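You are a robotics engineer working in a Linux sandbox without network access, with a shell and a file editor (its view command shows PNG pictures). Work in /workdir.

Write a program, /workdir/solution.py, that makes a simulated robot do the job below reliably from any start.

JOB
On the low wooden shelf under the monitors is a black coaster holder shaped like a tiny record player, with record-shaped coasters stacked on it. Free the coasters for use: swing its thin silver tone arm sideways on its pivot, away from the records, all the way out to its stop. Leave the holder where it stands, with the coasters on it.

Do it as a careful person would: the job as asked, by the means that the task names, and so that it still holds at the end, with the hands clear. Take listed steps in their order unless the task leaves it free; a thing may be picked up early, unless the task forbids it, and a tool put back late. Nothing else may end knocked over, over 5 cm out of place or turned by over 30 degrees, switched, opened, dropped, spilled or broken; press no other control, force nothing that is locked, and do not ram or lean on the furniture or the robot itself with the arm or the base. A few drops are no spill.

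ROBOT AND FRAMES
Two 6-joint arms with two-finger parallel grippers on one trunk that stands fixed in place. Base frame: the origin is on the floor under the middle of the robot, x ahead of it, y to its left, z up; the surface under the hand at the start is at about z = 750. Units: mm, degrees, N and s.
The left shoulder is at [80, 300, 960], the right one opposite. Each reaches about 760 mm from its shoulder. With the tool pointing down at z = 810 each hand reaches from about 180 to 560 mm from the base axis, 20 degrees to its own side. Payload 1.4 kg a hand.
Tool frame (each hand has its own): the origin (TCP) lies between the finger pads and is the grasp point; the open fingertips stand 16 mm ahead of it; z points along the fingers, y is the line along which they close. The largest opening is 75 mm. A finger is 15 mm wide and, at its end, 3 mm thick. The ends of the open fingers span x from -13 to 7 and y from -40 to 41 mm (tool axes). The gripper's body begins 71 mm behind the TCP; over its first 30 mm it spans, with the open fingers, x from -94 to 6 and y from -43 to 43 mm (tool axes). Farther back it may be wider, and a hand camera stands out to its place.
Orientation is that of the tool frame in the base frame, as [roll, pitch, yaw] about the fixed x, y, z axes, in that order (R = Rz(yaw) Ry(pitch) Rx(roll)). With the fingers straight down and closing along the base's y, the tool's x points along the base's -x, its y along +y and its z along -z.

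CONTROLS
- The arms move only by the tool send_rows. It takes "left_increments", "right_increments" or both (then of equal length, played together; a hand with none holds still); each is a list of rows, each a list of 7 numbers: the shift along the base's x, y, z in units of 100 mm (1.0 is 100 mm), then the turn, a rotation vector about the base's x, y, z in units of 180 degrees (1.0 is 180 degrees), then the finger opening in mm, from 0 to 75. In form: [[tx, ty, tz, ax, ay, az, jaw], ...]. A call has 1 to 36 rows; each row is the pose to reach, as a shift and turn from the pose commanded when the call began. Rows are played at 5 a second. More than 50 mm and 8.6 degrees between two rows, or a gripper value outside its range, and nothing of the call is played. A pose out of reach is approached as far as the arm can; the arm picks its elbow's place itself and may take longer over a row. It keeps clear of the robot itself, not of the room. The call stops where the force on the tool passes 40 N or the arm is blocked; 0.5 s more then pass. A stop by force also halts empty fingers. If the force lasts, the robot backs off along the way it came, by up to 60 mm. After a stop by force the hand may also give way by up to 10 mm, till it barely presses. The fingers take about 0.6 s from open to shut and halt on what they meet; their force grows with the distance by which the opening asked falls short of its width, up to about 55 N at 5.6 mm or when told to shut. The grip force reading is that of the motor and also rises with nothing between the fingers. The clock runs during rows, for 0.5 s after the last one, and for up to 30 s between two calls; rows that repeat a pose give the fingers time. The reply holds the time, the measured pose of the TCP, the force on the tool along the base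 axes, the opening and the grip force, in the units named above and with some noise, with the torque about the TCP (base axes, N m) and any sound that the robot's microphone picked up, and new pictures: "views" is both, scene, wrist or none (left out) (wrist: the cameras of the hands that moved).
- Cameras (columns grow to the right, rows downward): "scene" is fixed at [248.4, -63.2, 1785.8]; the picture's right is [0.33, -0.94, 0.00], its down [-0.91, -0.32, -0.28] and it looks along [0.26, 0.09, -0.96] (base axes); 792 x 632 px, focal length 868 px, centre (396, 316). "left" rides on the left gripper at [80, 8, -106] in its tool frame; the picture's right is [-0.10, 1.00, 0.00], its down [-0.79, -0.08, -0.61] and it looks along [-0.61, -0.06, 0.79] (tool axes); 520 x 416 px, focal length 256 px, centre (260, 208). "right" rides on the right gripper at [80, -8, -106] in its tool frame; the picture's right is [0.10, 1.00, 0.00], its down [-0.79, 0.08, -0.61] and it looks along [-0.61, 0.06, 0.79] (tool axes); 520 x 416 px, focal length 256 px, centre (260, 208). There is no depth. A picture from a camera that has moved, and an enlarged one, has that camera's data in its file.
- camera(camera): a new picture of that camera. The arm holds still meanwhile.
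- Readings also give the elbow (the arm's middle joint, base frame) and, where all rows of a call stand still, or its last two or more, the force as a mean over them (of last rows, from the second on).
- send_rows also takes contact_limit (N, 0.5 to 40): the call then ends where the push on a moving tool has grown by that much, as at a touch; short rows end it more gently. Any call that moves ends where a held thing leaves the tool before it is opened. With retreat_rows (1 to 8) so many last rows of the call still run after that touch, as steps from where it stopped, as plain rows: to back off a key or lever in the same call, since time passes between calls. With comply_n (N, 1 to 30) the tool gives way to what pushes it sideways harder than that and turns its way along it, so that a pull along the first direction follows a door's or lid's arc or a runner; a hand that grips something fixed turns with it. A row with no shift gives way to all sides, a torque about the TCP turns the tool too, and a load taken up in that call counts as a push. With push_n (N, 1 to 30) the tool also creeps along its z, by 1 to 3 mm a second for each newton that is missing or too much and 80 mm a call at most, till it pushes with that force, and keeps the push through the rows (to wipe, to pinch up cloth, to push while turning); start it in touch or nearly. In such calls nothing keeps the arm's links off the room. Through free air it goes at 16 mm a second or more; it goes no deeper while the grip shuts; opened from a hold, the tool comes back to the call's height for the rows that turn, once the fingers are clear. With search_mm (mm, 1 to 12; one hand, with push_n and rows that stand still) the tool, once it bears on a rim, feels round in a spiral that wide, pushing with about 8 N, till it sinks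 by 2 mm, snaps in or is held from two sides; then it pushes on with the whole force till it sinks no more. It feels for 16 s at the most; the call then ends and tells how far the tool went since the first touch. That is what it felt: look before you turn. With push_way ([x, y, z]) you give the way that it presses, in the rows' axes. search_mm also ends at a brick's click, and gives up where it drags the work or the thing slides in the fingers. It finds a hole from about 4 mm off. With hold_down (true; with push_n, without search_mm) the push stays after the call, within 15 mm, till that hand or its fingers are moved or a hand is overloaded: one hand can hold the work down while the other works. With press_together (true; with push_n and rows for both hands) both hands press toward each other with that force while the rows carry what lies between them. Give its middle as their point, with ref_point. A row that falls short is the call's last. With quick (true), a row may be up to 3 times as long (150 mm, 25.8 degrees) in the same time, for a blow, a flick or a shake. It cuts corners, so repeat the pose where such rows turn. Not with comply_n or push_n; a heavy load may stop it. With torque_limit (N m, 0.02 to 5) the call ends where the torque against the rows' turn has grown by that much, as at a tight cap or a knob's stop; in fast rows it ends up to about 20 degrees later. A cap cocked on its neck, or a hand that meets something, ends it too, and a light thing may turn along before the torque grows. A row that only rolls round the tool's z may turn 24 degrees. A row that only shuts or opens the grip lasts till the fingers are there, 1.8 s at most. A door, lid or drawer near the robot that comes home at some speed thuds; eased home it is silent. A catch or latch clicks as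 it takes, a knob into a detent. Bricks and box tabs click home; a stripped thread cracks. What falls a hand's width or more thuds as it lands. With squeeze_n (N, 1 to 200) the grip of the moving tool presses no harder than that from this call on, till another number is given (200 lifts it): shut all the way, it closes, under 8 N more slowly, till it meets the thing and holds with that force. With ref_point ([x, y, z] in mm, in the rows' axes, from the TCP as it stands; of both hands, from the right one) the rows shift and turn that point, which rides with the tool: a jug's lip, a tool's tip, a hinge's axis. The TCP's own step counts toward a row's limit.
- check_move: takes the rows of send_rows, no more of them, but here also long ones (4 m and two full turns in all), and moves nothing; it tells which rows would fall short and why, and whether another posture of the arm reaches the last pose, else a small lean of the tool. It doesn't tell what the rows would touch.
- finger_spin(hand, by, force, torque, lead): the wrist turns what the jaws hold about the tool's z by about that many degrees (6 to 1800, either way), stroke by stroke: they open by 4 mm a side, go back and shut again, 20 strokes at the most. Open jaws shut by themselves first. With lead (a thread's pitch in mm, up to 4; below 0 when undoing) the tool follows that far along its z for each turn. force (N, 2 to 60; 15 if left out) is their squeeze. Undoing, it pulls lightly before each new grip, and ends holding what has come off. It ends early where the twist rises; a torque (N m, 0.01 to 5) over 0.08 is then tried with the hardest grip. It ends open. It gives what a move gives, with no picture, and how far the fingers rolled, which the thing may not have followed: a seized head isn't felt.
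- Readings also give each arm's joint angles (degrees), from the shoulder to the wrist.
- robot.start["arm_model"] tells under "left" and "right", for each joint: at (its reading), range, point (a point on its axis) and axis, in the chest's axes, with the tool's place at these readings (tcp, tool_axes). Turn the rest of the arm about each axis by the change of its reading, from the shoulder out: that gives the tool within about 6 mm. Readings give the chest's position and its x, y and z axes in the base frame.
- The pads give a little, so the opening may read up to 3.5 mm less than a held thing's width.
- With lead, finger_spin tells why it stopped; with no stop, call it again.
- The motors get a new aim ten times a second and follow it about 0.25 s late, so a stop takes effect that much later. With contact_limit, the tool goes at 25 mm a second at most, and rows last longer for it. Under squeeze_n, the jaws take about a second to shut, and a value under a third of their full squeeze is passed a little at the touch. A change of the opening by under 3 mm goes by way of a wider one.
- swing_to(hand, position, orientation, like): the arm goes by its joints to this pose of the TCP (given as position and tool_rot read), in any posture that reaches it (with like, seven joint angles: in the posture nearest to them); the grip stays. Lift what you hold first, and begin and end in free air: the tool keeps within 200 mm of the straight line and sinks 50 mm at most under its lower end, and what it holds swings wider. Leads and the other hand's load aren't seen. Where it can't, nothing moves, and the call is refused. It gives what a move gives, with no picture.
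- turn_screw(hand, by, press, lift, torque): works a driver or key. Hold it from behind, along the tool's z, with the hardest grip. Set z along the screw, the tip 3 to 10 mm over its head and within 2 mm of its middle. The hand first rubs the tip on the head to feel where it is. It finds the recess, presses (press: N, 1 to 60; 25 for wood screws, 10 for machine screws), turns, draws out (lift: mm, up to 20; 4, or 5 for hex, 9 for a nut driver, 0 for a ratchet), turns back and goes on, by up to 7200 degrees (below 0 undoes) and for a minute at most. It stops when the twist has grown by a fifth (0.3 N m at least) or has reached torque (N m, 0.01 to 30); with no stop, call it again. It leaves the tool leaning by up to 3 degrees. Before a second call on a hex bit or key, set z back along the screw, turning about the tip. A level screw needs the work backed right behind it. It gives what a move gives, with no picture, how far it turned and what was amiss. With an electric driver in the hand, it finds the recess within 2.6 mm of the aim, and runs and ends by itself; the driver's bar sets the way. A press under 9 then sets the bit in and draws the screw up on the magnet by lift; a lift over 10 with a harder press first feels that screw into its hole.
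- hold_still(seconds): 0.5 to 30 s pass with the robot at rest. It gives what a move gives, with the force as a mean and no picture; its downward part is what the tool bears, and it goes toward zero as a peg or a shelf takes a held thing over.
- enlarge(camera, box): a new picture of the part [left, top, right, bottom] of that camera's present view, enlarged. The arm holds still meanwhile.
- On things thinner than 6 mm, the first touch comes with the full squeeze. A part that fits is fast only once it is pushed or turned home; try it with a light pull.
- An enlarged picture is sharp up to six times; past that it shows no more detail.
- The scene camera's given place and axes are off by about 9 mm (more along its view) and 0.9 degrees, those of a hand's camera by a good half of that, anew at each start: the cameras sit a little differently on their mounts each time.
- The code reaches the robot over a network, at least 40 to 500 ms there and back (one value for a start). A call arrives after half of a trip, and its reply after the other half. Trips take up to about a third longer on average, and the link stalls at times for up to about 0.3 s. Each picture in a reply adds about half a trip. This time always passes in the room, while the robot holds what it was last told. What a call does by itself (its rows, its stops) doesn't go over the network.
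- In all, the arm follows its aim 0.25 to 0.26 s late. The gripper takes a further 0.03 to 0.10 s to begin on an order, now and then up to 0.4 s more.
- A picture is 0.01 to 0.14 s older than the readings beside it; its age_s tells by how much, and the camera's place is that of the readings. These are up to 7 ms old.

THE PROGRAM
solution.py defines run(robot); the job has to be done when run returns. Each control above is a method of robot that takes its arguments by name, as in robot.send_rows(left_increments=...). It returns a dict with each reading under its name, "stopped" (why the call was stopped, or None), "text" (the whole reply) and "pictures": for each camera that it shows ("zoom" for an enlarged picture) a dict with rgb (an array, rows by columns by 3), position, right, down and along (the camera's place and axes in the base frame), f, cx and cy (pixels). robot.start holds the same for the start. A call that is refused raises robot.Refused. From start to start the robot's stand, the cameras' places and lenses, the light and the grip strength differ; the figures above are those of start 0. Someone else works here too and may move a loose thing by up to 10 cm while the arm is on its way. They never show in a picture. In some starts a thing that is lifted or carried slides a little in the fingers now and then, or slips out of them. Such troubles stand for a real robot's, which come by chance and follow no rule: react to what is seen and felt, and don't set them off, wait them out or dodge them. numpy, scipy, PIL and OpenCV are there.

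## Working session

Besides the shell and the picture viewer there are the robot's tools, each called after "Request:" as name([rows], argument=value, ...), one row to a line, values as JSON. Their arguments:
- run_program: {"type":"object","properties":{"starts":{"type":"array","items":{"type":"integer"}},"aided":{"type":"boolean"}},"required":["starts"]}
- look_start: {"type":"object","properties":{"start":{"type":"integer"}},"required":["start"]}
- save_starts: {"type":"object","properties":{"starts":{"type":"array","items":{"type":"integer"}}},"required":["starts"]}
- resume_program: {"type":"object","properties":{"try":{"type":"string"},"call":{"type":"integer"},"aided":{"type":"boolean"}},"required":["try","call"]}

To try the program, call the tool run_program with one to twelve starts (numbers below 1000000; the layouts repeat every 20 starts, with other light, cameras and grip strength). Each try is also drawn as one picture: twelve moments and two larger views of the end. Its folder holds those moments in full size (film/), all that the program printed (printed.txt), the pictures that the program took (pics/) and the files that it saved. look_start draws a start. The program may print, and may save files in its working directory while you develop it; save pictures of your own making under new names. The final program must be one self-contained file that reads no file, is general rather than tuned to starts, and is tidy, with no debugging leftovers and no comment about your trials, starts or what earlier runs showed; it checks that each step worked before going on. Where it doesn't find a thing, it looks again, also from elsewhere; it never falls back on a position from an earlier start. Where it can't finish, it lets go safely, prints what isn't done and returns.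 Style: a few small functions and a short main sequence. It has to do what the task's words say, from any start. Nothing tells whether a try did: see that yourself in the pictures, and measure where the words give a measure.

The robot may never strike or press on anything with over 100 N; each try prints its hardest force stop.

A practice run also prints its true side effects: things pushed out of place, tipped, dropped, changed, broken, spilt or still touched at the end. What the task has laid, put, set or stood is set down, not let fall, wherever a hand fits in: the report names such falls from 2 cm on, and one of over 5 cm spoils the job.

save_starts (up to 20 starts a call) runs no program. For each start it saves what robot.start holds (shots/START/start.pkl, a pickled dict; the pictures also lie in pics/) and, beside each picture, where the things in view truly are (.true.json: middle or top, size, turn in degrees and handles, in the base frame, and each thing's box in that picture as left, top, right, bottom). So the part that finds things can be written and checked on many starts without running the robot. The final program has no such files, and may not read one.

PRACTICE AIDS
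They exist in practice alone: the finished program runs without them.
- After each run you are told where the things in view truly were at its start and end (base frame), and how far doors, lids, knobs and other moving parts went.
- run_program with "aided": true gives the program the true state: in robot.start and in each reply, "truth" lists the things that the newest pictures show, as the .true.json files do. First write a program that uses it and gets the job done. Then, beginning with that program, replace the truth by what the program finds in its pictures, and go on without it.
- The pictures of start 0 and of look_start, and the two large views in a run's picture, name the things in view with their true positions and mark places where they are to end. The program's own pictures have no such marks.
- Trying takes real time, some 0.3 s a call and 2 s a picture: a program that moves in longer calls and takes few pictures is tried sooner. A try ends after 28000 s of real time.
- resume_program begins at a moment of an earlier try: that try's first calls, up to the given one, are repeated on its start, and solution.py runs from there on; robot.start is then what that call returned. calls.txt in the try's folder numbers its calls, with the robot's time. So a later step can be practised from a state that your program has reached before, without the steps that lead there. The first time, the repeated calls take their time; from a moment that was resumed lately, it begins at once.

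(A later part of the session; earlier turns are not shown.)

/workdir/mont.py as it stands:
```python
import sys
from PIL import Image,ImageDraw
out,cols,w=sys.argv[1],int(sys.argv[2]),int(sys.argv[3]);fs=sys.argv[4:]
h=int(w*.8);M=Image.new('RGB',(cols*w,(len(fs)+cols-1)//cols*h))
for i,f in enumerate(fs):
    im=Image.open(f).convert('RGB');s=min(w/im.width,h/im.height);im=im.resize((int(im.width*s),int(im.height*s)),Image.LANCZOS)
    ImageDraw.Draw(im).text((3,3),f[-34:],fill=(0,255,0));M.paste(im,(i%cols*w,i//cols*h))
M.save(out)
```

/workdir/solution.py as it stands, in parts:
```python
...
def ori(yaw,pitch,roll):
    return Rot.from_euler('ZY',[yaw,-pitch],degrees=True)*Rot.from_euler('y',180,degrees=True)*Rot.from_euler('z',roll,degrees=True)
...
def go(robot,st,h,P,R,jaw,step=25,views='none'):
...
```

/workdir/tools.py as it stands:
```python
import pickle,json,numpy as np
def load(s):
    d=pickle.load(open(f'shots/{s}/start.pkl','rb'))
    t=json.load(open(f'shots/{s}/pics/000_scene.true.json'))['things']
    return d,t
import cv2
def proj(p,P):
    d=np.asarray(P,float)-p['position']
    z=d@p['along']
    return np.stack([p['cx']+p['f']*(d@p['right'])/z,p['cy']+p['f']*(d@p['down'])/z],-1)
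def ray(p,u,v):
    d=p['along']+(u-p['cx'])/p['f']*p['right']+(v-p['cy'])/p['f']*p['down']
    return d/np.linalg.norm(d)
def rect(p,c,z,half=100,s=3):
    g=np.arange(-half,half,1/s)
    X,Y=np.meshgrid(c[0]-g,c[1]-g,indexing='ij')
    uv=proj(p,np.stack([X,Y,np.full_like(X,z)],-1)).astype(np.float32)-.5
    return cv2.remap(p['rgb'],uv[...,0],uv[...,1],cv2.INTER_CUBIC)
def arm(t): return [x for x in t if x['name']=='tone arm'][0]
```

Request:
run_program(starts=[6,8], aided=true)

```text
start 6: the program ran to its end; ended at 20 s after 15 calls; force stops 0; side effects: tone arm was not taken as far as it goes; picture: runs/003_start6/film.png
truly, at the start (base frame, mm): tone arm middle [710.0, 47.0, 902.0], turned to 0.0 degrees (shut 0.0, open 75.0); cord sleeve middle [416.0, 399.0, 758.0], turned -87.0 degrees; keyboard control key middle [500.0, 234.0, 759.0], slid to -0.0 (shut 0.0, open 2.0); keyboard function key middle [498.0, 208.0, 759.0], slid to -0.0 (shut 0.0, open 2.0); keyboard shift key middle [518.0, 226.0, 759.0], slid to -0.0 (shut 0.0, open 2.0); upright mouse middle [548.0, -345.0, 792.0], turned -102.0 degrees; headphone lead middle [503.0, 403.0, 758.0]; keyboard alt key middle [497.0, 185.0, 759.0], slid to -0.0 (shut 0.0, open 2.0); upper mouse button middle [574.0, -358.0, 813.0], slid to -0.0 (shut 0.0, open 1.0); mouse mat middle [546.0, -313.0, 751.0], turned -94.0 degrees; keyboard caps lock key middle [537.0, 229.0, 759.0], slid to -0.0 (shut 0.0, open 2.0); keyboard z key middle [516.0, 196.0, 759.0], slid to -0.0 (shut 0.0, open 2.0); keyboard a key middle [535.0, 204.0, 759.0], slid to -0.0 (shut 0.0, open 2.0); keyboard keypad enter key middle [487.0, -159.0, 759.0], slid to -0.0 (shut 0.0, open 2.0); keyboard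 x key middle [515.0, 177.0, 759.0], slid to -0.0 (shut 0.0, open 2.0); keyboard tab key middle [555.0, 231.0, 759.0], slid to -0.0 (shut 0.0, open 2.0)
truly, at the end (base frame, mm): tone arm middle [710.0, 47.0, 902.0], turned to 0.0 degrees (shut 0.0, open 75.0); record coaster middle [697.0, 94.0, 890.0], turned -80.0 degrees; record coaster middle [697.0, 94.0, 888.0], turned -120.0 degrees; record coaster middle [697.0, 94.0, 885.0], turned -160.0 degrees; coaster holder middle [695.0, 90.0, 886.0], turned -90.0 degrees; keyboard lock key middle [573.0, -67.0, 759.0], slid to -0.0 (shut 0.0, open 2.0); keyboard home key middle [557.0, -66.0, 759.0], slid to -0.0 (shut 0.0, open 2.0); keyboard print key middle [574.0, -48.0, 759.0], slid to -0.0 (shut 0.0, open 2.0); keyboard insert key middle [558.0, -48.0, 759.0], slid to -0.0 (shut 0.0, open 2.0); keyboard page up key middle [556.0, -84.0, 759.0], slid to -0.0 (shut 0.0, open 2.0); keyboard end key middle [539.0, -65.0, 759.0], slid to -0.0 (shut 0.0, open 2.0); keyboard delete key middle [540.0, -46.0, 759.0], slid to -0.0 (shut 0.0, open 2.0); keyboard f twelve key middle [576.0, -24.0, 759.0], slid to -0.0 (shut 0.0, open 2.0); keyboard page down key middle [538.0, -83.0, 759.0], slid to -0.0 (shut 0.0, open 2.0); keyboard backspace key middle [560.0, -15.0, 759.0], slid to -0.0 (shut 0.0, open 2.0); keyboard backslash key middle [541.0, -19.0, 759.0], slid to -0.0 (shut 0.0, open 2.0)
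truly, parts that move: tone arm turns from 0 (shut) to 75 (open) degrees: 0 at the start, 0 to 0 on the way, 0 at the end; keyboard control key slides from 0 (shut) to 2 (open) mm: -0 at the start, -0 to -0 on the way, -0 at the end; keyboard function key slides from 0 (shut) to 2 (open) mm: -0 at the start, -0 to -0 on the way, -0 at the end; keyboard shift key slides from 0 (shut) to 2 (open) mm: -0 at the start, -0 to -0 on the way, -0 at the end; keyboard alt key slides from 0 (shut) to 2 (open) mm: -0 at the start, -0 to -0 on the way, -0 at the end; upper mouse button slides from 0 (shut) to 1 (open) mm: -0 at the start, -0 to -0 on the way, -0 at the end; keyboard caps lock key slides from 0 (shut) to 2 (open) mm: -0 at the start, -0 to -0 on the way, -0 at the end; keyboard z key slides from 0 (shut) to 2 (open) mm: -0 at the start, -0 to -0 on the way, -0 at the end
left [508. 167. 947.] [507.7, 167.5, 951.7] [125.0, 0.1, 55.3] [-1.0, -0.4, 1.9] [16.3, 6.3, 0.0, 128.8, -8.7, 75.0, -100.7] None
left [608. 127. 947.] [606.5, 126.1, 946.5] [124.5, -0.1, 54.7] [-4.9, 2.9, -0.6] [17.7, 27.6, 0.0, 101.9, -3.8, 75.7, -100.3] None
left [638.  87. 922.] [640.3, 87.7, 923.6] [124.8, -0.3, 54.9] [-5.5, 2.5, 0.5] [21.0, 38.6, 0.0, 89.7, -2.8, 78.6, -98.4] None
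left [608.  67. 887.] [609.0, 65.5, 892.6] [115.8, 13.9, 66.0] [1.4, 0.2, 2.4] [26.1, 38.9, 0.0, 104.3, -28.2, 85.9, -76.6] None
left [588.  97. 937.] [585.2, 101.4, 917.6] [136.3, 0.0, 75.8] [-0.8, 1.0, -1.8] [27.9, 34.3, 0.0, 89.4, 13.5, 99.4, -80.0] None
left [628.  97. 922.] [628.7, 94.4, 939.6] [123.4, -0.4, 54.8] [-0.2, -0.8, 2.2] [20.7, 34.3, 0.0, 94.1, -4.2, 78.1, -98.4] None
right [ 478. -113.  917.] [480.2, -113.4, 923.7] [179.3, 60.8, -160.6] [0.4, 0.7, 1.5] [25.3, 9.3, 0.0, 128.4, -18.4, 94.4, 2.9] None
right [568. -53. 917.] [566.0, -54.6, 915.5] [150.4, 54.4, 165.2] [-4.5, -3.0, 0.0] [25.6, 29.8, 0.0, 101.3, -10.7, 94.7, 22.2] None

start 8: the program ran to its end; ended at 24 s after 15 calls; force stops 0; side effects: tone arm was not taken as far as it goes; picture: runs/003_start8/film.png
truly, at the start (base frame, mm): tone arm middle [710.0, -3.0, 902.0], turned to 0.0 degrees (shut 0.0, open 75.0); cord sleeve middle [416.0, 349.0, 758.0], turned -87.0 degrees; headphone lead middle [503.0, 353.0, 758.0]; keyboard keypad dot key middle [479.0, -190.0, 759.0], slid to -0.0 (shut 0.0, open 2.0); keyboard control key middle [500.0, 184.0, 759.0], slid to -0.0 (shut 0.0, open 2.0); keyboard keypad plus key middle [524.0, -211.0, 759.0], slid to -0.0 (shut 0.0, open 2.0); keyboard keypad zero key middle [480.0, -163.0, 759.0], slid to -0.0 (shut 0.0, open 2.0); upright mouse middle [548.0, -395.0, 792.0], turned -102.0 degrees; mouse mat middle [546.0, -363.0, 751.0], turned -94.0 degrees; keyboard shift key middle [518.0, 176.0, 759.0], slid to -0.0 (shut 0.0, open 2.0); keyboard function key middle [498.0, 158.0, 759.0], slid to -0.0 (shut 0.0, open 2.0); upper mouse button middle [574.0, -408.0, 813.0], slid to -0.0 (shut 0.0, open 1.0);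 keyboard keypad minus key middle [552.0, -213.0, 759.0], slid to -0.0 (shut 0.0, open 2.0); keyboard keypad one key middle [499.0, -154.0, 759.0], slid to -0.0 (shut 0.0, open 2.0); keyboard caps lock key middle [537.0, 179.0, 759.0], slid to -0.0 (shut 0.0, open 2.0); keyboard alt key middle [497.0, 135.0, 759.0], slid to -0.0 (shut 0.0, open 2.0)
truly, at the end (base frame, mm): tone arm middle [708.0, -3.0, 902.0], turned to 0.0 degrees (shut 0.0, open 75.0); record coaster middle [693.0, 43.0, 890.0], turned -72.0 degrees; coaster holder middle [693.0, 40.0, 886.0], turned -90.0 degrees; record coaster middle [695.0, 44.0, 885.0], turned -160.0 degrees; record coaster middle [695.0, 44.0, 888.0], turned -120.0 degrees; keyboard f six key middle [583.0, 51.0, 759.0], slid to -0.0 (shut 0.0, open 2.0); keyboard f five key middle [584.0, 71.0, 759.0], slid to -0.0 (shut 0.0, open 2.0); keyboard f seven key middle [582.0, 30.0, 759.0], slid to -0.0 (shut 0.0, open 2.0); keyboard seven key middle [567.0, 55.0, 759.0], slid to -0.0 (shut 0.0, open 2.0); keyboard f four key middle [585.0, 92.0, 759.0], slid to -0.0 (shut 0.0, open 2.0); keyboard six key middle [568.0, 73.0, 759.0], slid to -0.0 (shut 0.0, open 2.0); keyboard eight key middle [566.0, 36.0, 759.0], slid to -0.0 (shut 0.0, open 2.0); keyboard f eight key middle [580.0, 9.0, 759.0], slid to -0.0 (shut 0.0, open 2.0); keyboard five key middle [569.0, 92.0, 759.0], slid to -0.0 (shut 0.0, open 2.0); keyboard nine key middle [565.0, 18.0, 759.0], slid to -0.0 (shut 0.0, open 2.0); mint tin lid middle [664.0, 117.0, 769.0], turned -80.0 degrees
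truly, parts that move: tone arm turns from 0 (shut) to 75 (open) degrees: 0 at the start, 0 to 0 on the way, 0 at the end; keyboard keypad dot key slides from 0 (shut) to 2 (open) mm: -0 at the start, -0 to -0 on the way, -0 at the end; keyboard control key slides from 0 (shut) to 2 (open) mm: -0 at the start, -0 to -0 on the way, -0 at the end; keyboard keypad plus key slides from 0 (shut) to 2 (open) mm: -0 at the start, -0 to -0 on the way, -0 at the end; keyboard keypad zero key slides from 0 (shut) to 2 (open) mm: -0 at the start, -0 to -0 on the way, -0 at the end; keyboard shift key slides from 0 (shut) to 2 (open) mm: -0 at the start, -0 to -0 on the way, -0 at the end; keyboard function key slides from 0 (shut) to 2 (open) mm: -0 at the start, -0 to -0 on the way, -0 at the end; upper mouse button slides from 0 (shut) to 1 (open) mm: -0 at the start, -0 to -0 on the way, -0 at the end
left [508. 117. 947.] [506.8, 115.4, 950.7] [124.7, 0.2, 55.1] [-1.4, -0.5, 1.2] [24.7, 9.9, 0.0, 125.5, -10.2, 81.6, -95.7] None
left [608.  77. 947.] [606.7, 77.6, 946.1] [124.6, -0.3, 55.0] [-4.2, 2.0, 0.6] [23.8, 31.1, 0.0, 96.8, -2.7, 80.9, -96.7] None
left [638.  37. 922.] [641.3, 38.3, 924.2] [124.9, 0.1, 54.7] [-4.1, 2.8, -0.1] [26.2, 43.0, 0.0, 81.9, 0.4, 82.5, -95.2] None
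left [608.  17. 887.] [625.2, 20.5, 920.6] [109.0, 12.9, 66.2] [5.6, -1.2, 1.6] [30.8, 43.1, 0.0, 96.0, -30.6, 92.5, -75.5] None
left [588.  47. 937.] [569.8, 44.8, 901.4] [142.2, 0.8, 75.6] [-4.8, 3.7, -0.1] [34.0, 41.7, 0.0, 76.9, 25.1, 101.3, -73.8] None
left [628.  47. 922.] [610.4, 47.2, 903.4] [130.7, 0.5, 56.4] [-5.4, 0.1, 3.3] [27.4, 39.7, 0.0, 88.1, 3.2, 84.9, -93.7] None
right [ 478. -163.  917.] [478.7, -165.2, 917.1] [179.7, 59.7, -160.8] [2.0, 0.7, 0.9] [17.2, 6.4, 0.0, 132.8, -18.9, 87.9, -1.0] None
right [ 568. -103.  917.] [566.6, -101.1, 919.9] [148.6, 55.5, 163.9] [-1.6, -1.2, 0.8] [19.7, 25.8, 0.0, 107.8, -14.6, 89.3, 19.3] None
```

```bash
cd /workdir; ls runs/003_start6/pics; cd runs/003_start6/pics; python3 ../../../mont.py /workdir/m.png 3 660 *_zoom.png 014_right.png 008_left.png; cd ../../003_start8/pics;  python3 ../../../mont.py /workdir/m2.png 3 660 *_zoom.png 014_right.png 008_left.png
```

```text
000_left.json
000_left.png
000_right.json
000_right.png
000_scene.json
000_scene.png
001_zoom.json
001_zoom.png
002_zoom.json
002_zoom.png
005_left.json
005_left.png
006_zoom.json
006_zoom.png
007_left.json
007_left.png
008_zoom.json
008_zoom.png
009_left.json
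009_left.png
011_zoom.json
011_zoom.png
012_left.json
012_left.png
013_zoom.json
013_zoom.png
017_right.json
017_right.png
018_zoom.json
018_zoom.pngTraceback (most recent call last):
  File "/workdir/runs/003_start6/pics/../../../mont.py", line 6, in <module>
    im=Image.open(f).convert('RGB');s=min(w/im.width,h/im.height);im=im.resize((int(im.width*s),int(im.height*s)),Image.LANCZOS)
       ~~~~~~~~~~^^^
    fp = builtins.open(filename, "rb")
FileNotFoundError: [Errno 2] No such file or directory: '014_right.png'
Traceback (most recent call last):
  File "/workdir/runs/003_start8/pics/../../../mont.py", line 6, in <module>
    im=Image.open(f).convert('RGB');s=min(w/im.width,h/im.height);im=im.resize((int(im.width*s),int(im.height*s)),Image.LANCZOS)
       ~~~~~~~~~~^^^
FileNotFoundError: [Errno 2] No such file or directory: '014_right.png'
```

View /workdir/m.png

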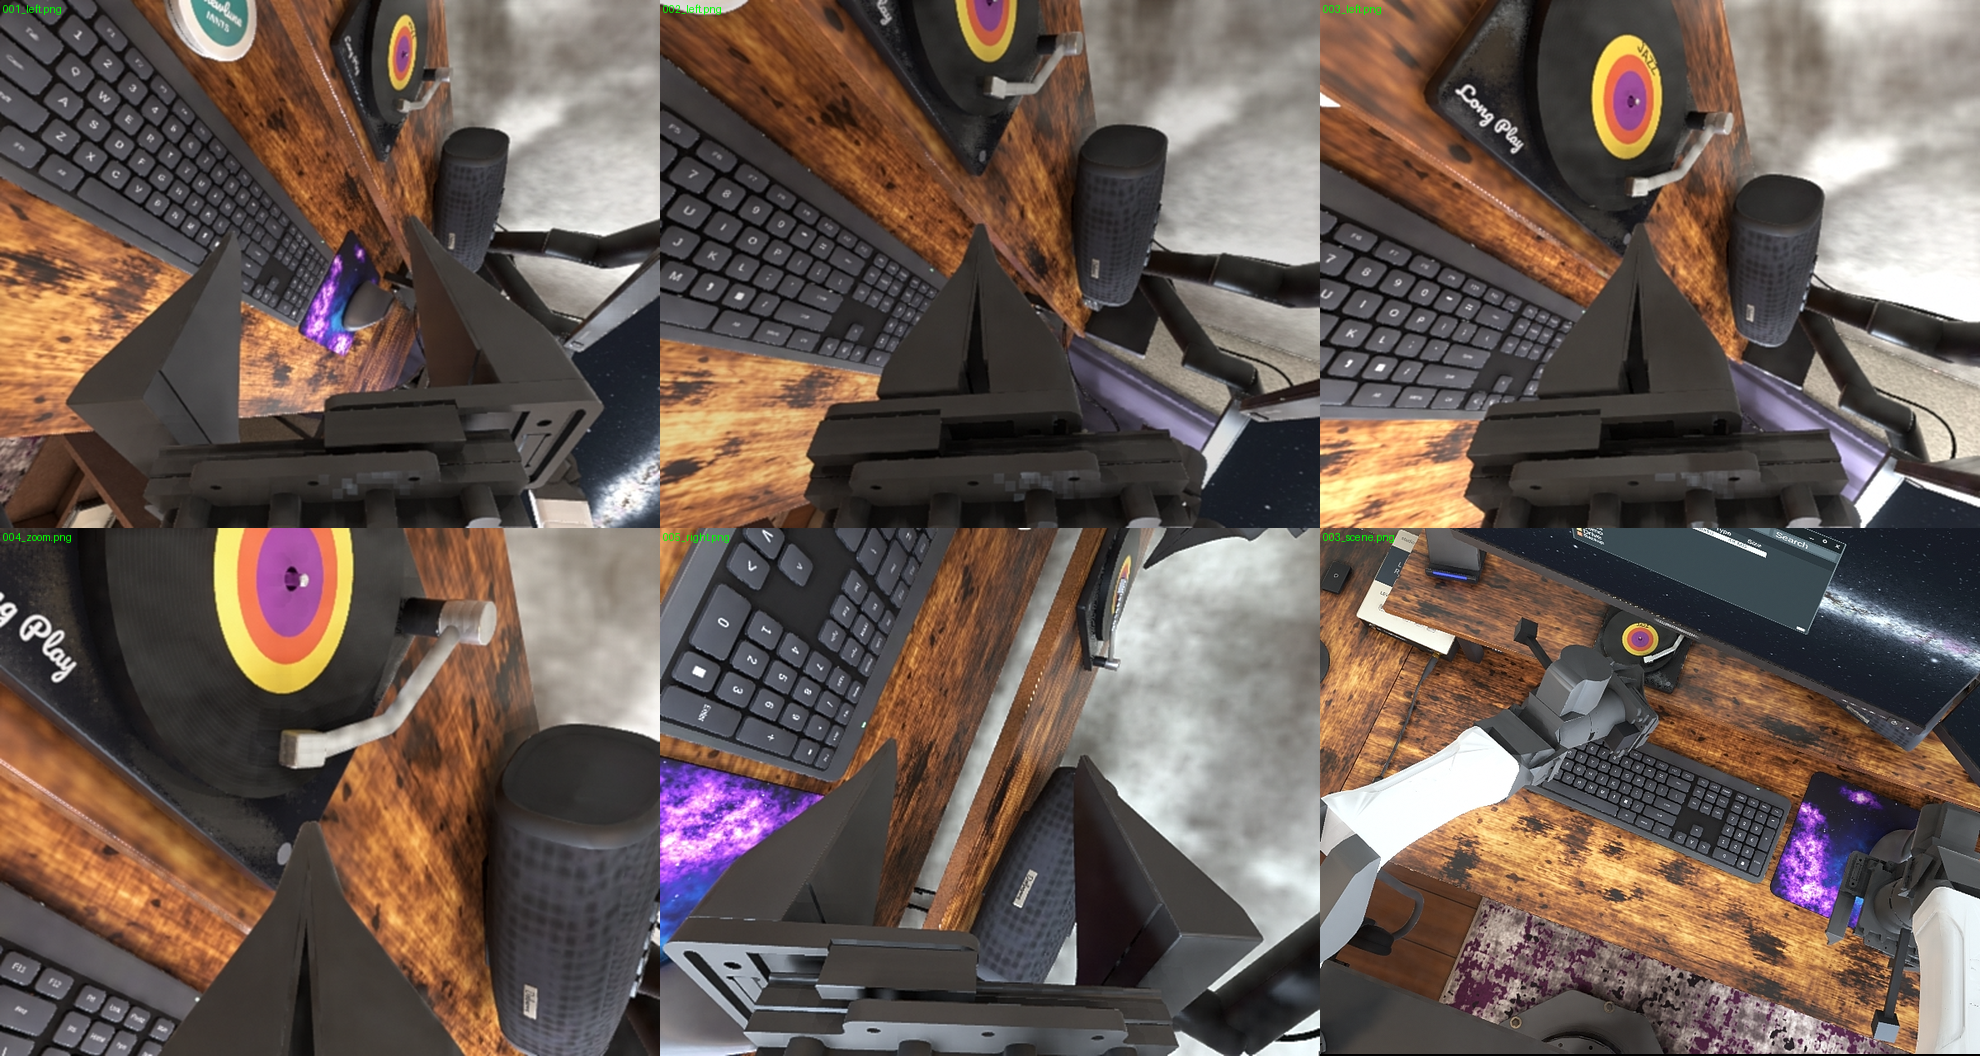

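View /workdir/m2.png

```text
The path /workdir/m2.png does not exist. Please provide a valid path.
```

```bash
cd /workdir; cd runs/003_start6/pics; python3 ../../../mont.py /workdir/m.png 3 660 *_zoom.png *7_right.png 009_left.png; cd ../../003_start8/pics; ls *.png; python3 ../../../mont.py /workdir/m2.png 3 660 *_zoom.png $(ls *_right.png | tail -1) $(ls *_left.png | tail -2 | head -1)
```

```text
000_left.png
000_right.png
000_scene.png
001_zoom.png
002_zoom.png
005_left.png
006_zoom.png
007_left.png
008_zoom.png
009_left.png
011_zoom.png
012_left.png
013_zoom.png
017_right.png
019_zoom.png
```

View /workdir/m.png

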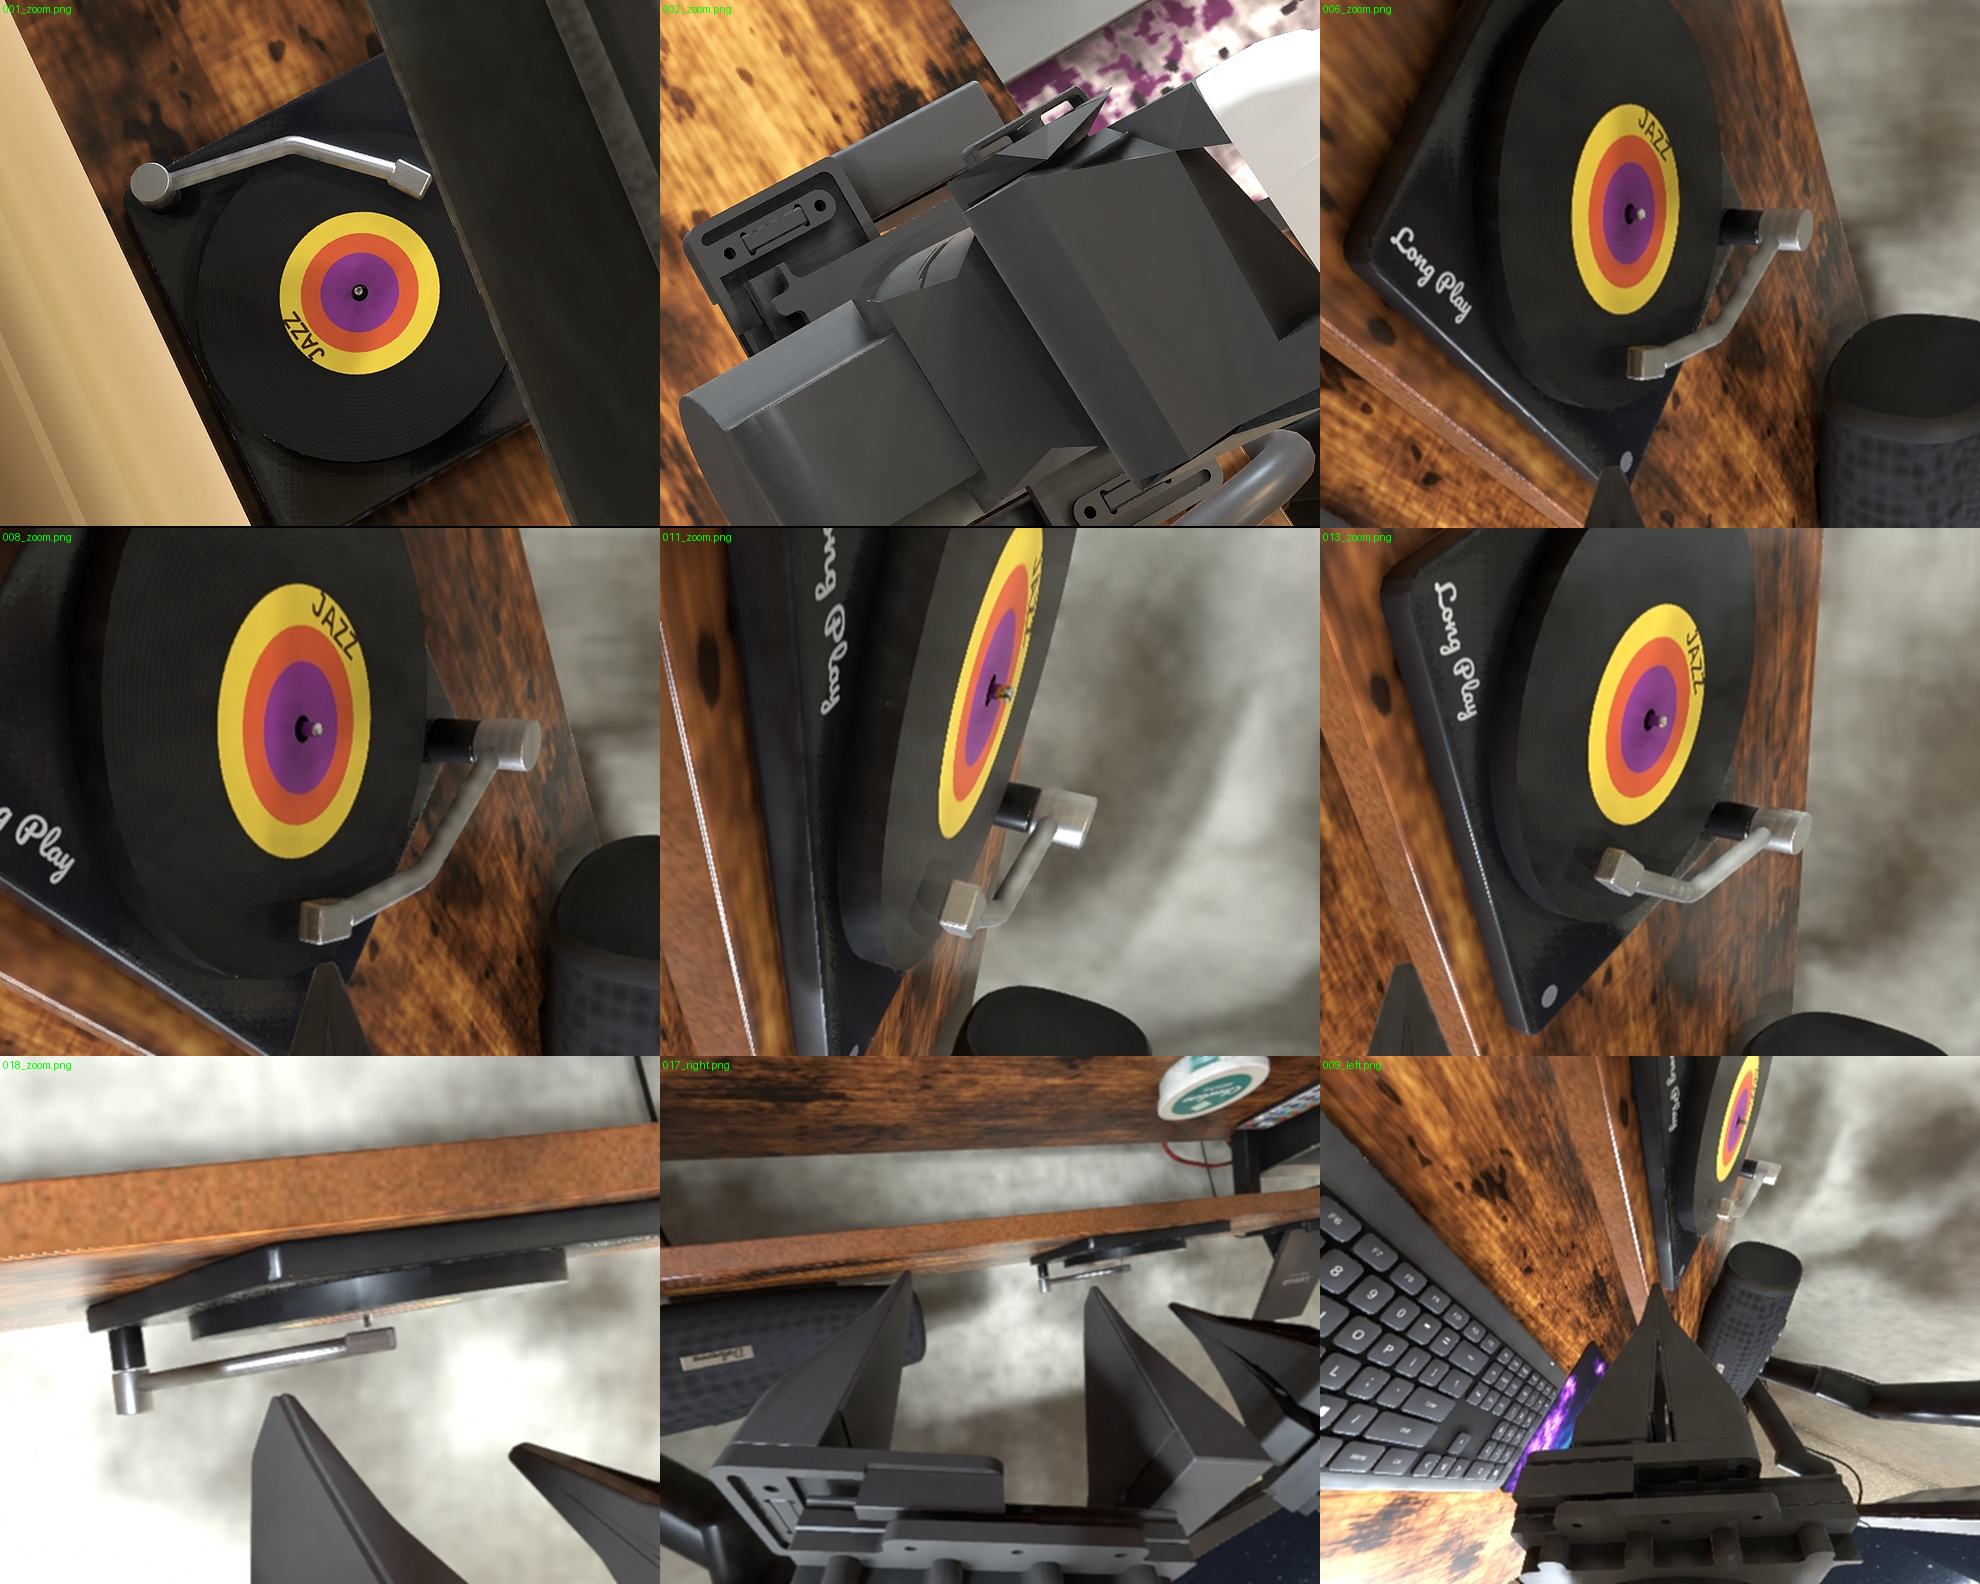

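View /workdir/m2.png

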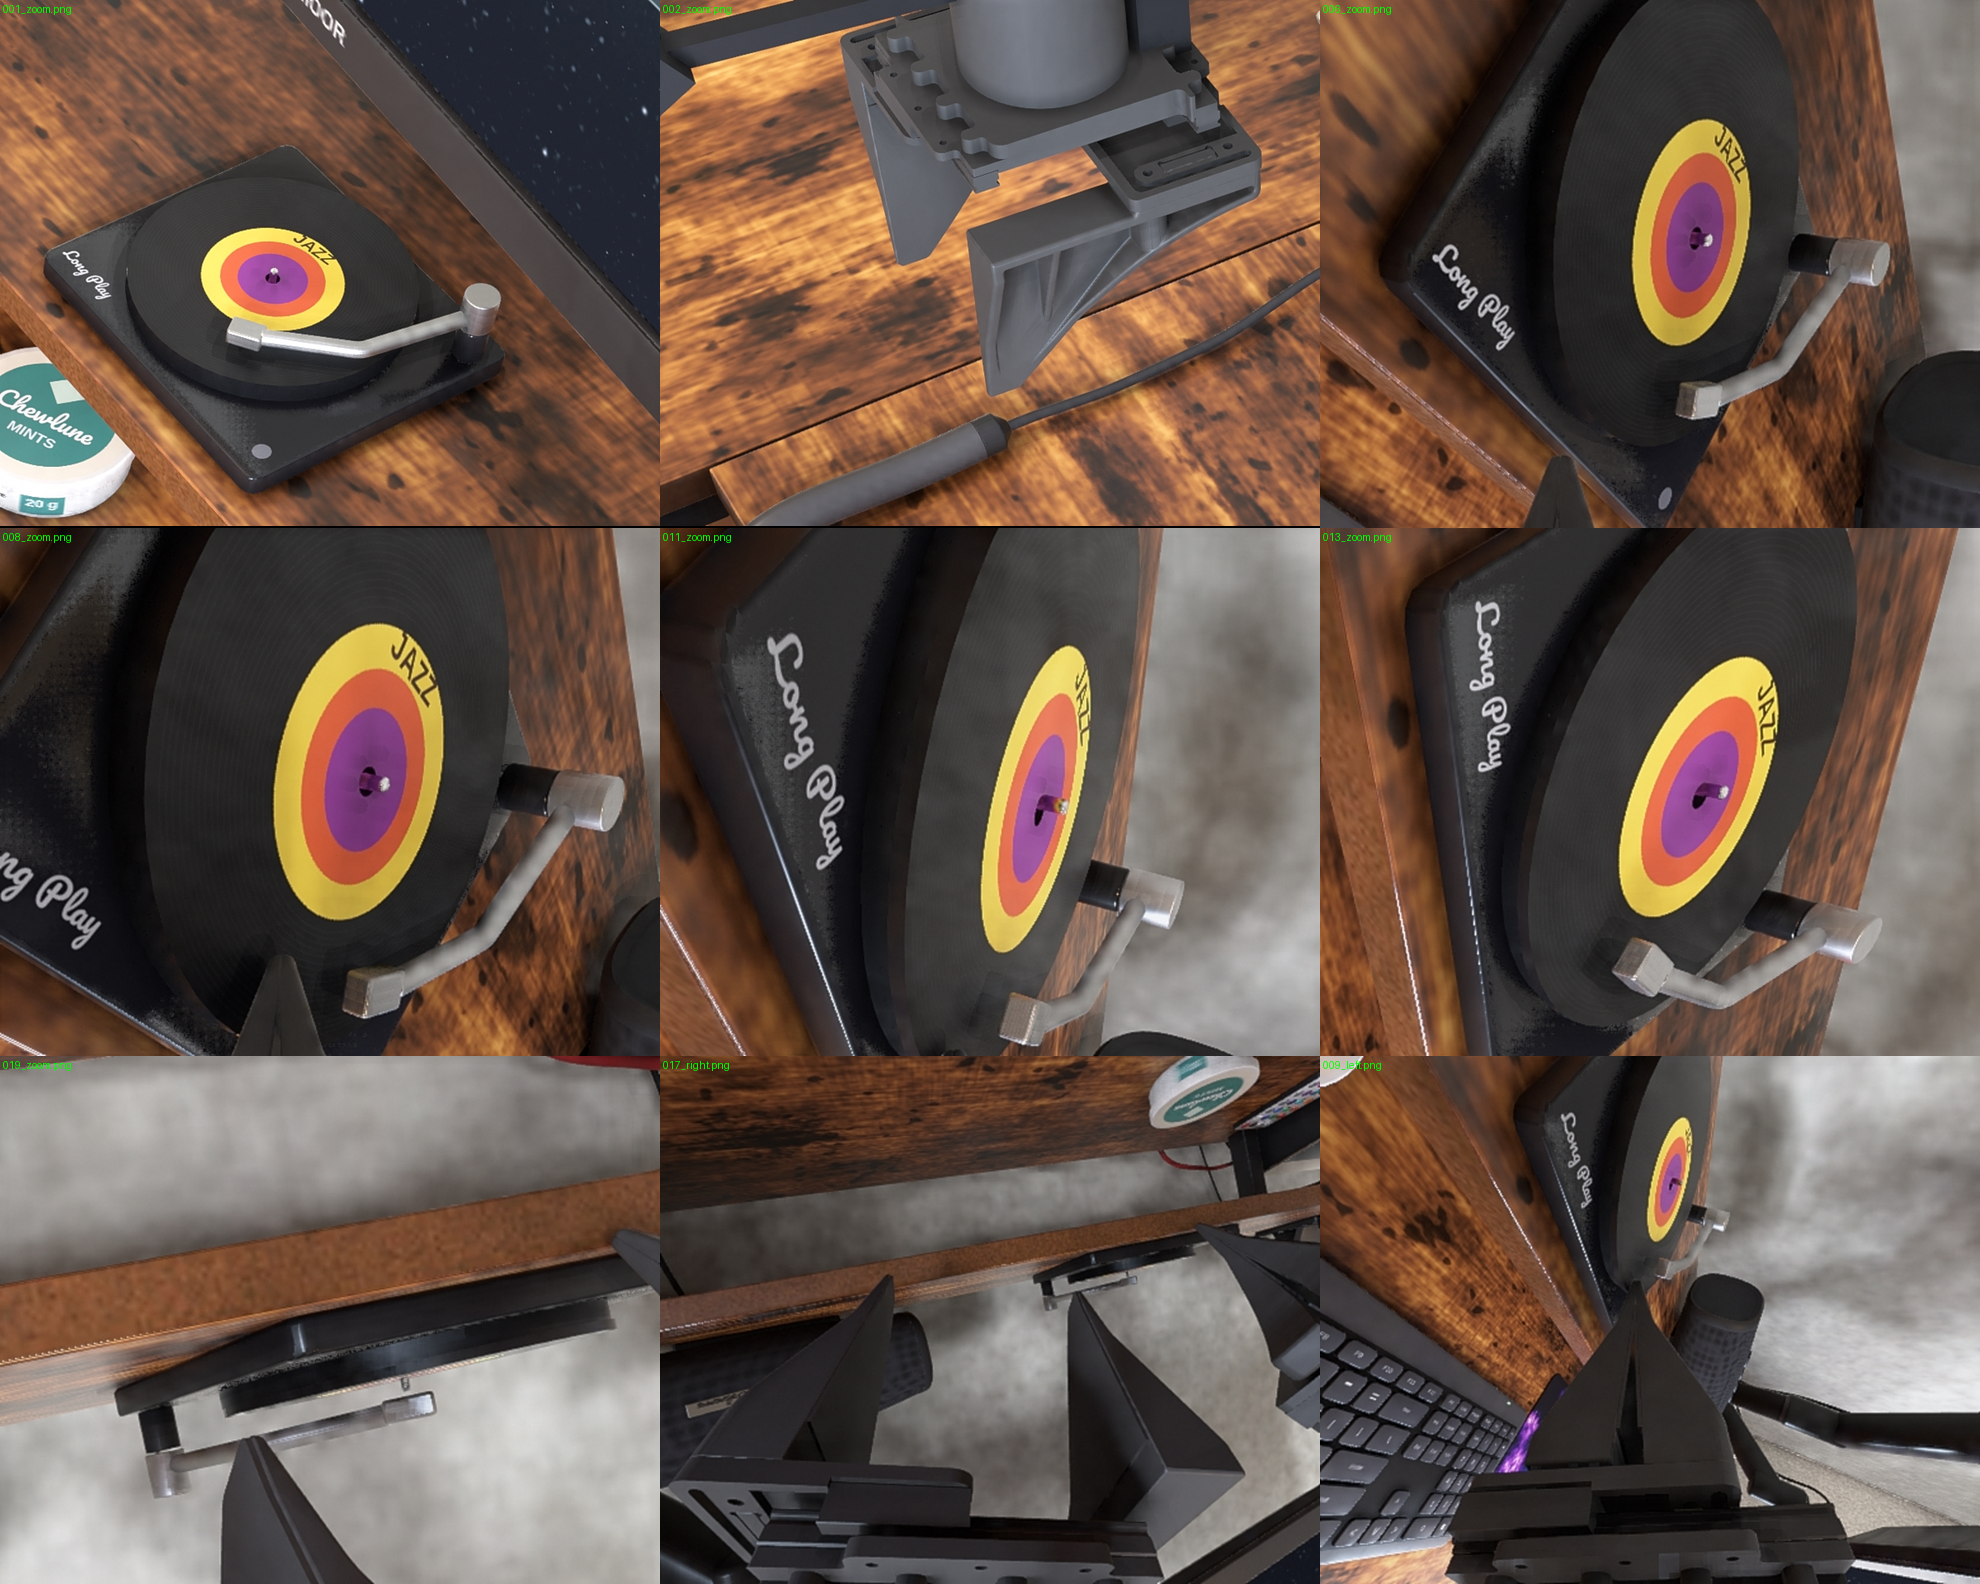

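```bash
cd /workdir; python3 - <<'E'
from tools import *
from scipy.spatial.transform import Rotation as Rot
from PIL import Image
M=Image.new('RGB',(400*5,240*4))
for s in range(20):
    d,t=load(s);p=d['pictures']['left'];R=Rot.from_euler('xyz',d['left_tool_rot'],degrees=True).as_matrix()
    print(s,(R.T@(p['position']-d['left_position'])).round(1),(R.T@p['along']).round(3),(R.T@p['right']).round(3),p['f'],p['cx'],p['cy'],d['left_opening'],d['arm_model']['left']['point'][3])
    M.paste(Image.fromarray(p['rgb']).crop((155,130,355,250)).resize((400,240),Image.LANCZOS),(s%5*400,s//5*240))
M.save('m.png')
import pickle
L=pickle.load(open('runs/003_start6/log.pkl','rb'))
seen=set()
for l in L:
    for t in l.get('truth',[]):
        if ('coaster' in t['name'] or 'monitor' in t['name'] or 'speaker' in t['name']) and (t['name'],t['centre'][2]) not in seen: seen.add((t['name'],t['centre'][2]));print(t)
print(L[3].keys())
s=open('common.txt').read()+'''
def run(robot):
    st=robot.start
    a=[t for t in st['truth'] if t['name']=='tone arm'][0]
    pv=np.array(a['pivot']);out=[]
    st=go(robot,st,'left',pv+[-230,130,70],ori(-35,55,90),0)
    st=go(robot,st,'left',pv+[-150,70,60],ori(-35,55,90),0)
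    out.append((np.zeros(3),st))
    seq=[]
    for ax in (2,1,0):
        e=np.eye(3)[ax]*3
        seq+=[-e]*5+[e]*10+[-e]*5
    for i,d in enumerate(seq):
        rows=[[*(d/100*k),0,0,0,0] for k in (.5,1,1)]
        st=robot.send_rows(left_increments=rows,views='wrist' if i%5 in (1,4) else 'none')
        out.append((d,st))
    out.append((np.zeros(3),robot.hold_still(seconds=3)))
    pickle.dump(out,open('log.pkl','wb'))
'''
open('solution.py','w').write(s)
E
```

```text
0 [  79.3    7.  -106.4] [-0.609 -0.059  0.791] [-0.097  0.995 -0.001] 255.9 260.0 208.0 74.9 [198.4, 300.3, 236.0]
1 [  79.5    7.3 -106.1] [-0.61  -0.061  0.79 ] [-0.099  0.995  0.   ] 255.9 260.0 208.0 74.9 [199.1, 300.5, 235.6]
2 [  79.6    7.5 -106.2] [-0.611 -0.062  0.789] [-0.098  0.995  0.002] 255.9 260.0 208.0 75.1 [198.7, 300.7, 235.8]
3 [  80.4    7.5 -105.4] [-0.609 -0.058  0.791] [-0.096  0.995 -0.   ] 255.9 260.0 208.0 74.9 [198.7, 300.1, 235.8]
4 [  79.6    7.1 -106.2] [-0.61 -0.06  0.79] [-0.099  0.995 -0.   ] 255.9 260.0 208.0 74.8 [198.5, 300.6, 235.9]
5 [  78.6    8.1 -106.4] [-0.609 -0.058  0.791] [-0.097  0.995 -0.002] 255.9 260.0 208.0 75.0 [198.7, 300.6, 235.8]
6 [  79.2    7.5 -106.2] [-0.609 -0.059  0.791] [-0.098  0.995 -0.001] 255.9 260.0 208.0 75.0 [198.8, 299.7, 235.8]
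7 [  79.5    7.5 -106.3] [-0.61  -0.059  0.79 ] [-0.096  0.995  0.   ] 255.9 260.0 208.0 75.0 [198.4, 299.4, 236.0]
8 [  79.3    7.6 -106.1] [-0.609 -0.059  0.791] [-0.097  0.995  0.   ] 255.9 260.0 208.0 75.3 [198.5, 299.3, 235.9]
9 [  79.1    7.7 -106.2] [-0.607 -0.06   0.792] [-0.098  0.995  0.001] 255.9 260.0 208.0 75.2 [198.9, 299.2, 235.7]
10 [  79.9    7.9 -106.5] [-0.61  -0.058  0.791] [-0.095  0.995  0.   ] 255.9 260.0 208.0 74.7 [199.0, 300.7, 235.7]
11 [  79.5    8.1 -106.1] [-0.609 -0.059  0.791] [-0.097  0.995  0.   ] 255.9 260.0 208.0 75.1 [198.4, 300.7, 235.9]
12 [  79.9    7.1 -106.5] [-0.609 -0.057  0.791] [-0.098  0.995 -0.003] 255.9 260.0 208.0 74.9 [198.5, 300.0, 235.9]
13 [  79.4    7.1 -106. ] [-0.611 -0.06   0.79 ] [-0.097  0.995 -0.   ] 255.9 260.0 208.0 74.9 [198.4, 300.7, 235.9]
14 [  80.1    7.8 -106.4] [-0.61 -0.06  0.79] [-0.097  0.995  0.001] 255.9 260.0 208.0 75.2 [201.2, 299.8, 234.5]
15 [  79.     7.6 -106.4] [-0.61 -0.06  0.79] [-0.097  0.995  0.   ] 255.9 260.0 208.0 75.1 [198.4, 299.4, 236.0]
16 [  79.6    8.4 -106.2] [-0.609 -0.061  0.791] [-0.098  0.995  0.001] 255.9 260.0 208.0 74.8 [198.8, 299.3, 235.8]
17 [  79.2    7.6 -106.4] [-0.61  -0.061  0.79 ] [-0.098  0.995  0.001] 255.9 260.0 208.0 74.9 [198.5, 300.6, 235.9]
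18 [  79.9    7.5 -106.1] [-0.609 -0.059  0.791] [-0.097  0.995  0.   ] 255.9 260.0 208.0 75.0 [198.4, 299.8, 235.9]
19 [  79.9    7.3 -106.3] [-0.609 -0.059  0.791] [-0.098  0.995 -0.001] 255.9 260.0 208.0 75.1 [198.6, 299.9, 235.9]
{'name': 'record coaster', 'centre': [697.0, 94.0, 890.0], 'size': [100.0, 100.0, 2.0], 'yaw': -80.0, 'tilt': 0, 'foot_top_z': [889.0, 891.0]}
{'name': 'record coaster', 'centre': [697.0, 94.0, 888.0], 'size': [100.0, 100.0, 2.0], 'yaw': -120.0, 'tilt': 0, 'foot_top_z': [886.0, 889.0]}
{'name': 'record coaster', 'centre': [697.0, 94.0, 885.0], 'size': [100.0, 100.0, 2.0], 'yaw': -160.0, 'tilt': 0, 'foot_top_z': [884.0, 886.0]}
{'name': 'coaster holder', 'centre': [695.0, 90.0, 886.0], 'size': [124.0, 110.0, 22.0], 'yaw': -90.0, 'tilt': 0, 'foot_top_z': [875.0, 897.0]}
dict_keys(['stopped', 'text', 'clock', 'left_position', 'left_tool_rot', 'left_contact_force', 'left_mean force', 'left_moment', 'left_opening', 'left_grasp_force', 'left_joint angles', 'left_elbow', 'right_position', 'right_tool_rot', 'right_contact_force', 'right_mean force', 'right_moment', 'right_opening', 'right_grasp_force', 'right_joint angles', 'right_elbow', "left joints allow a turn about the tool's z of", 'chest position', 'chest axes', 'truth', 'pictures'])
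```

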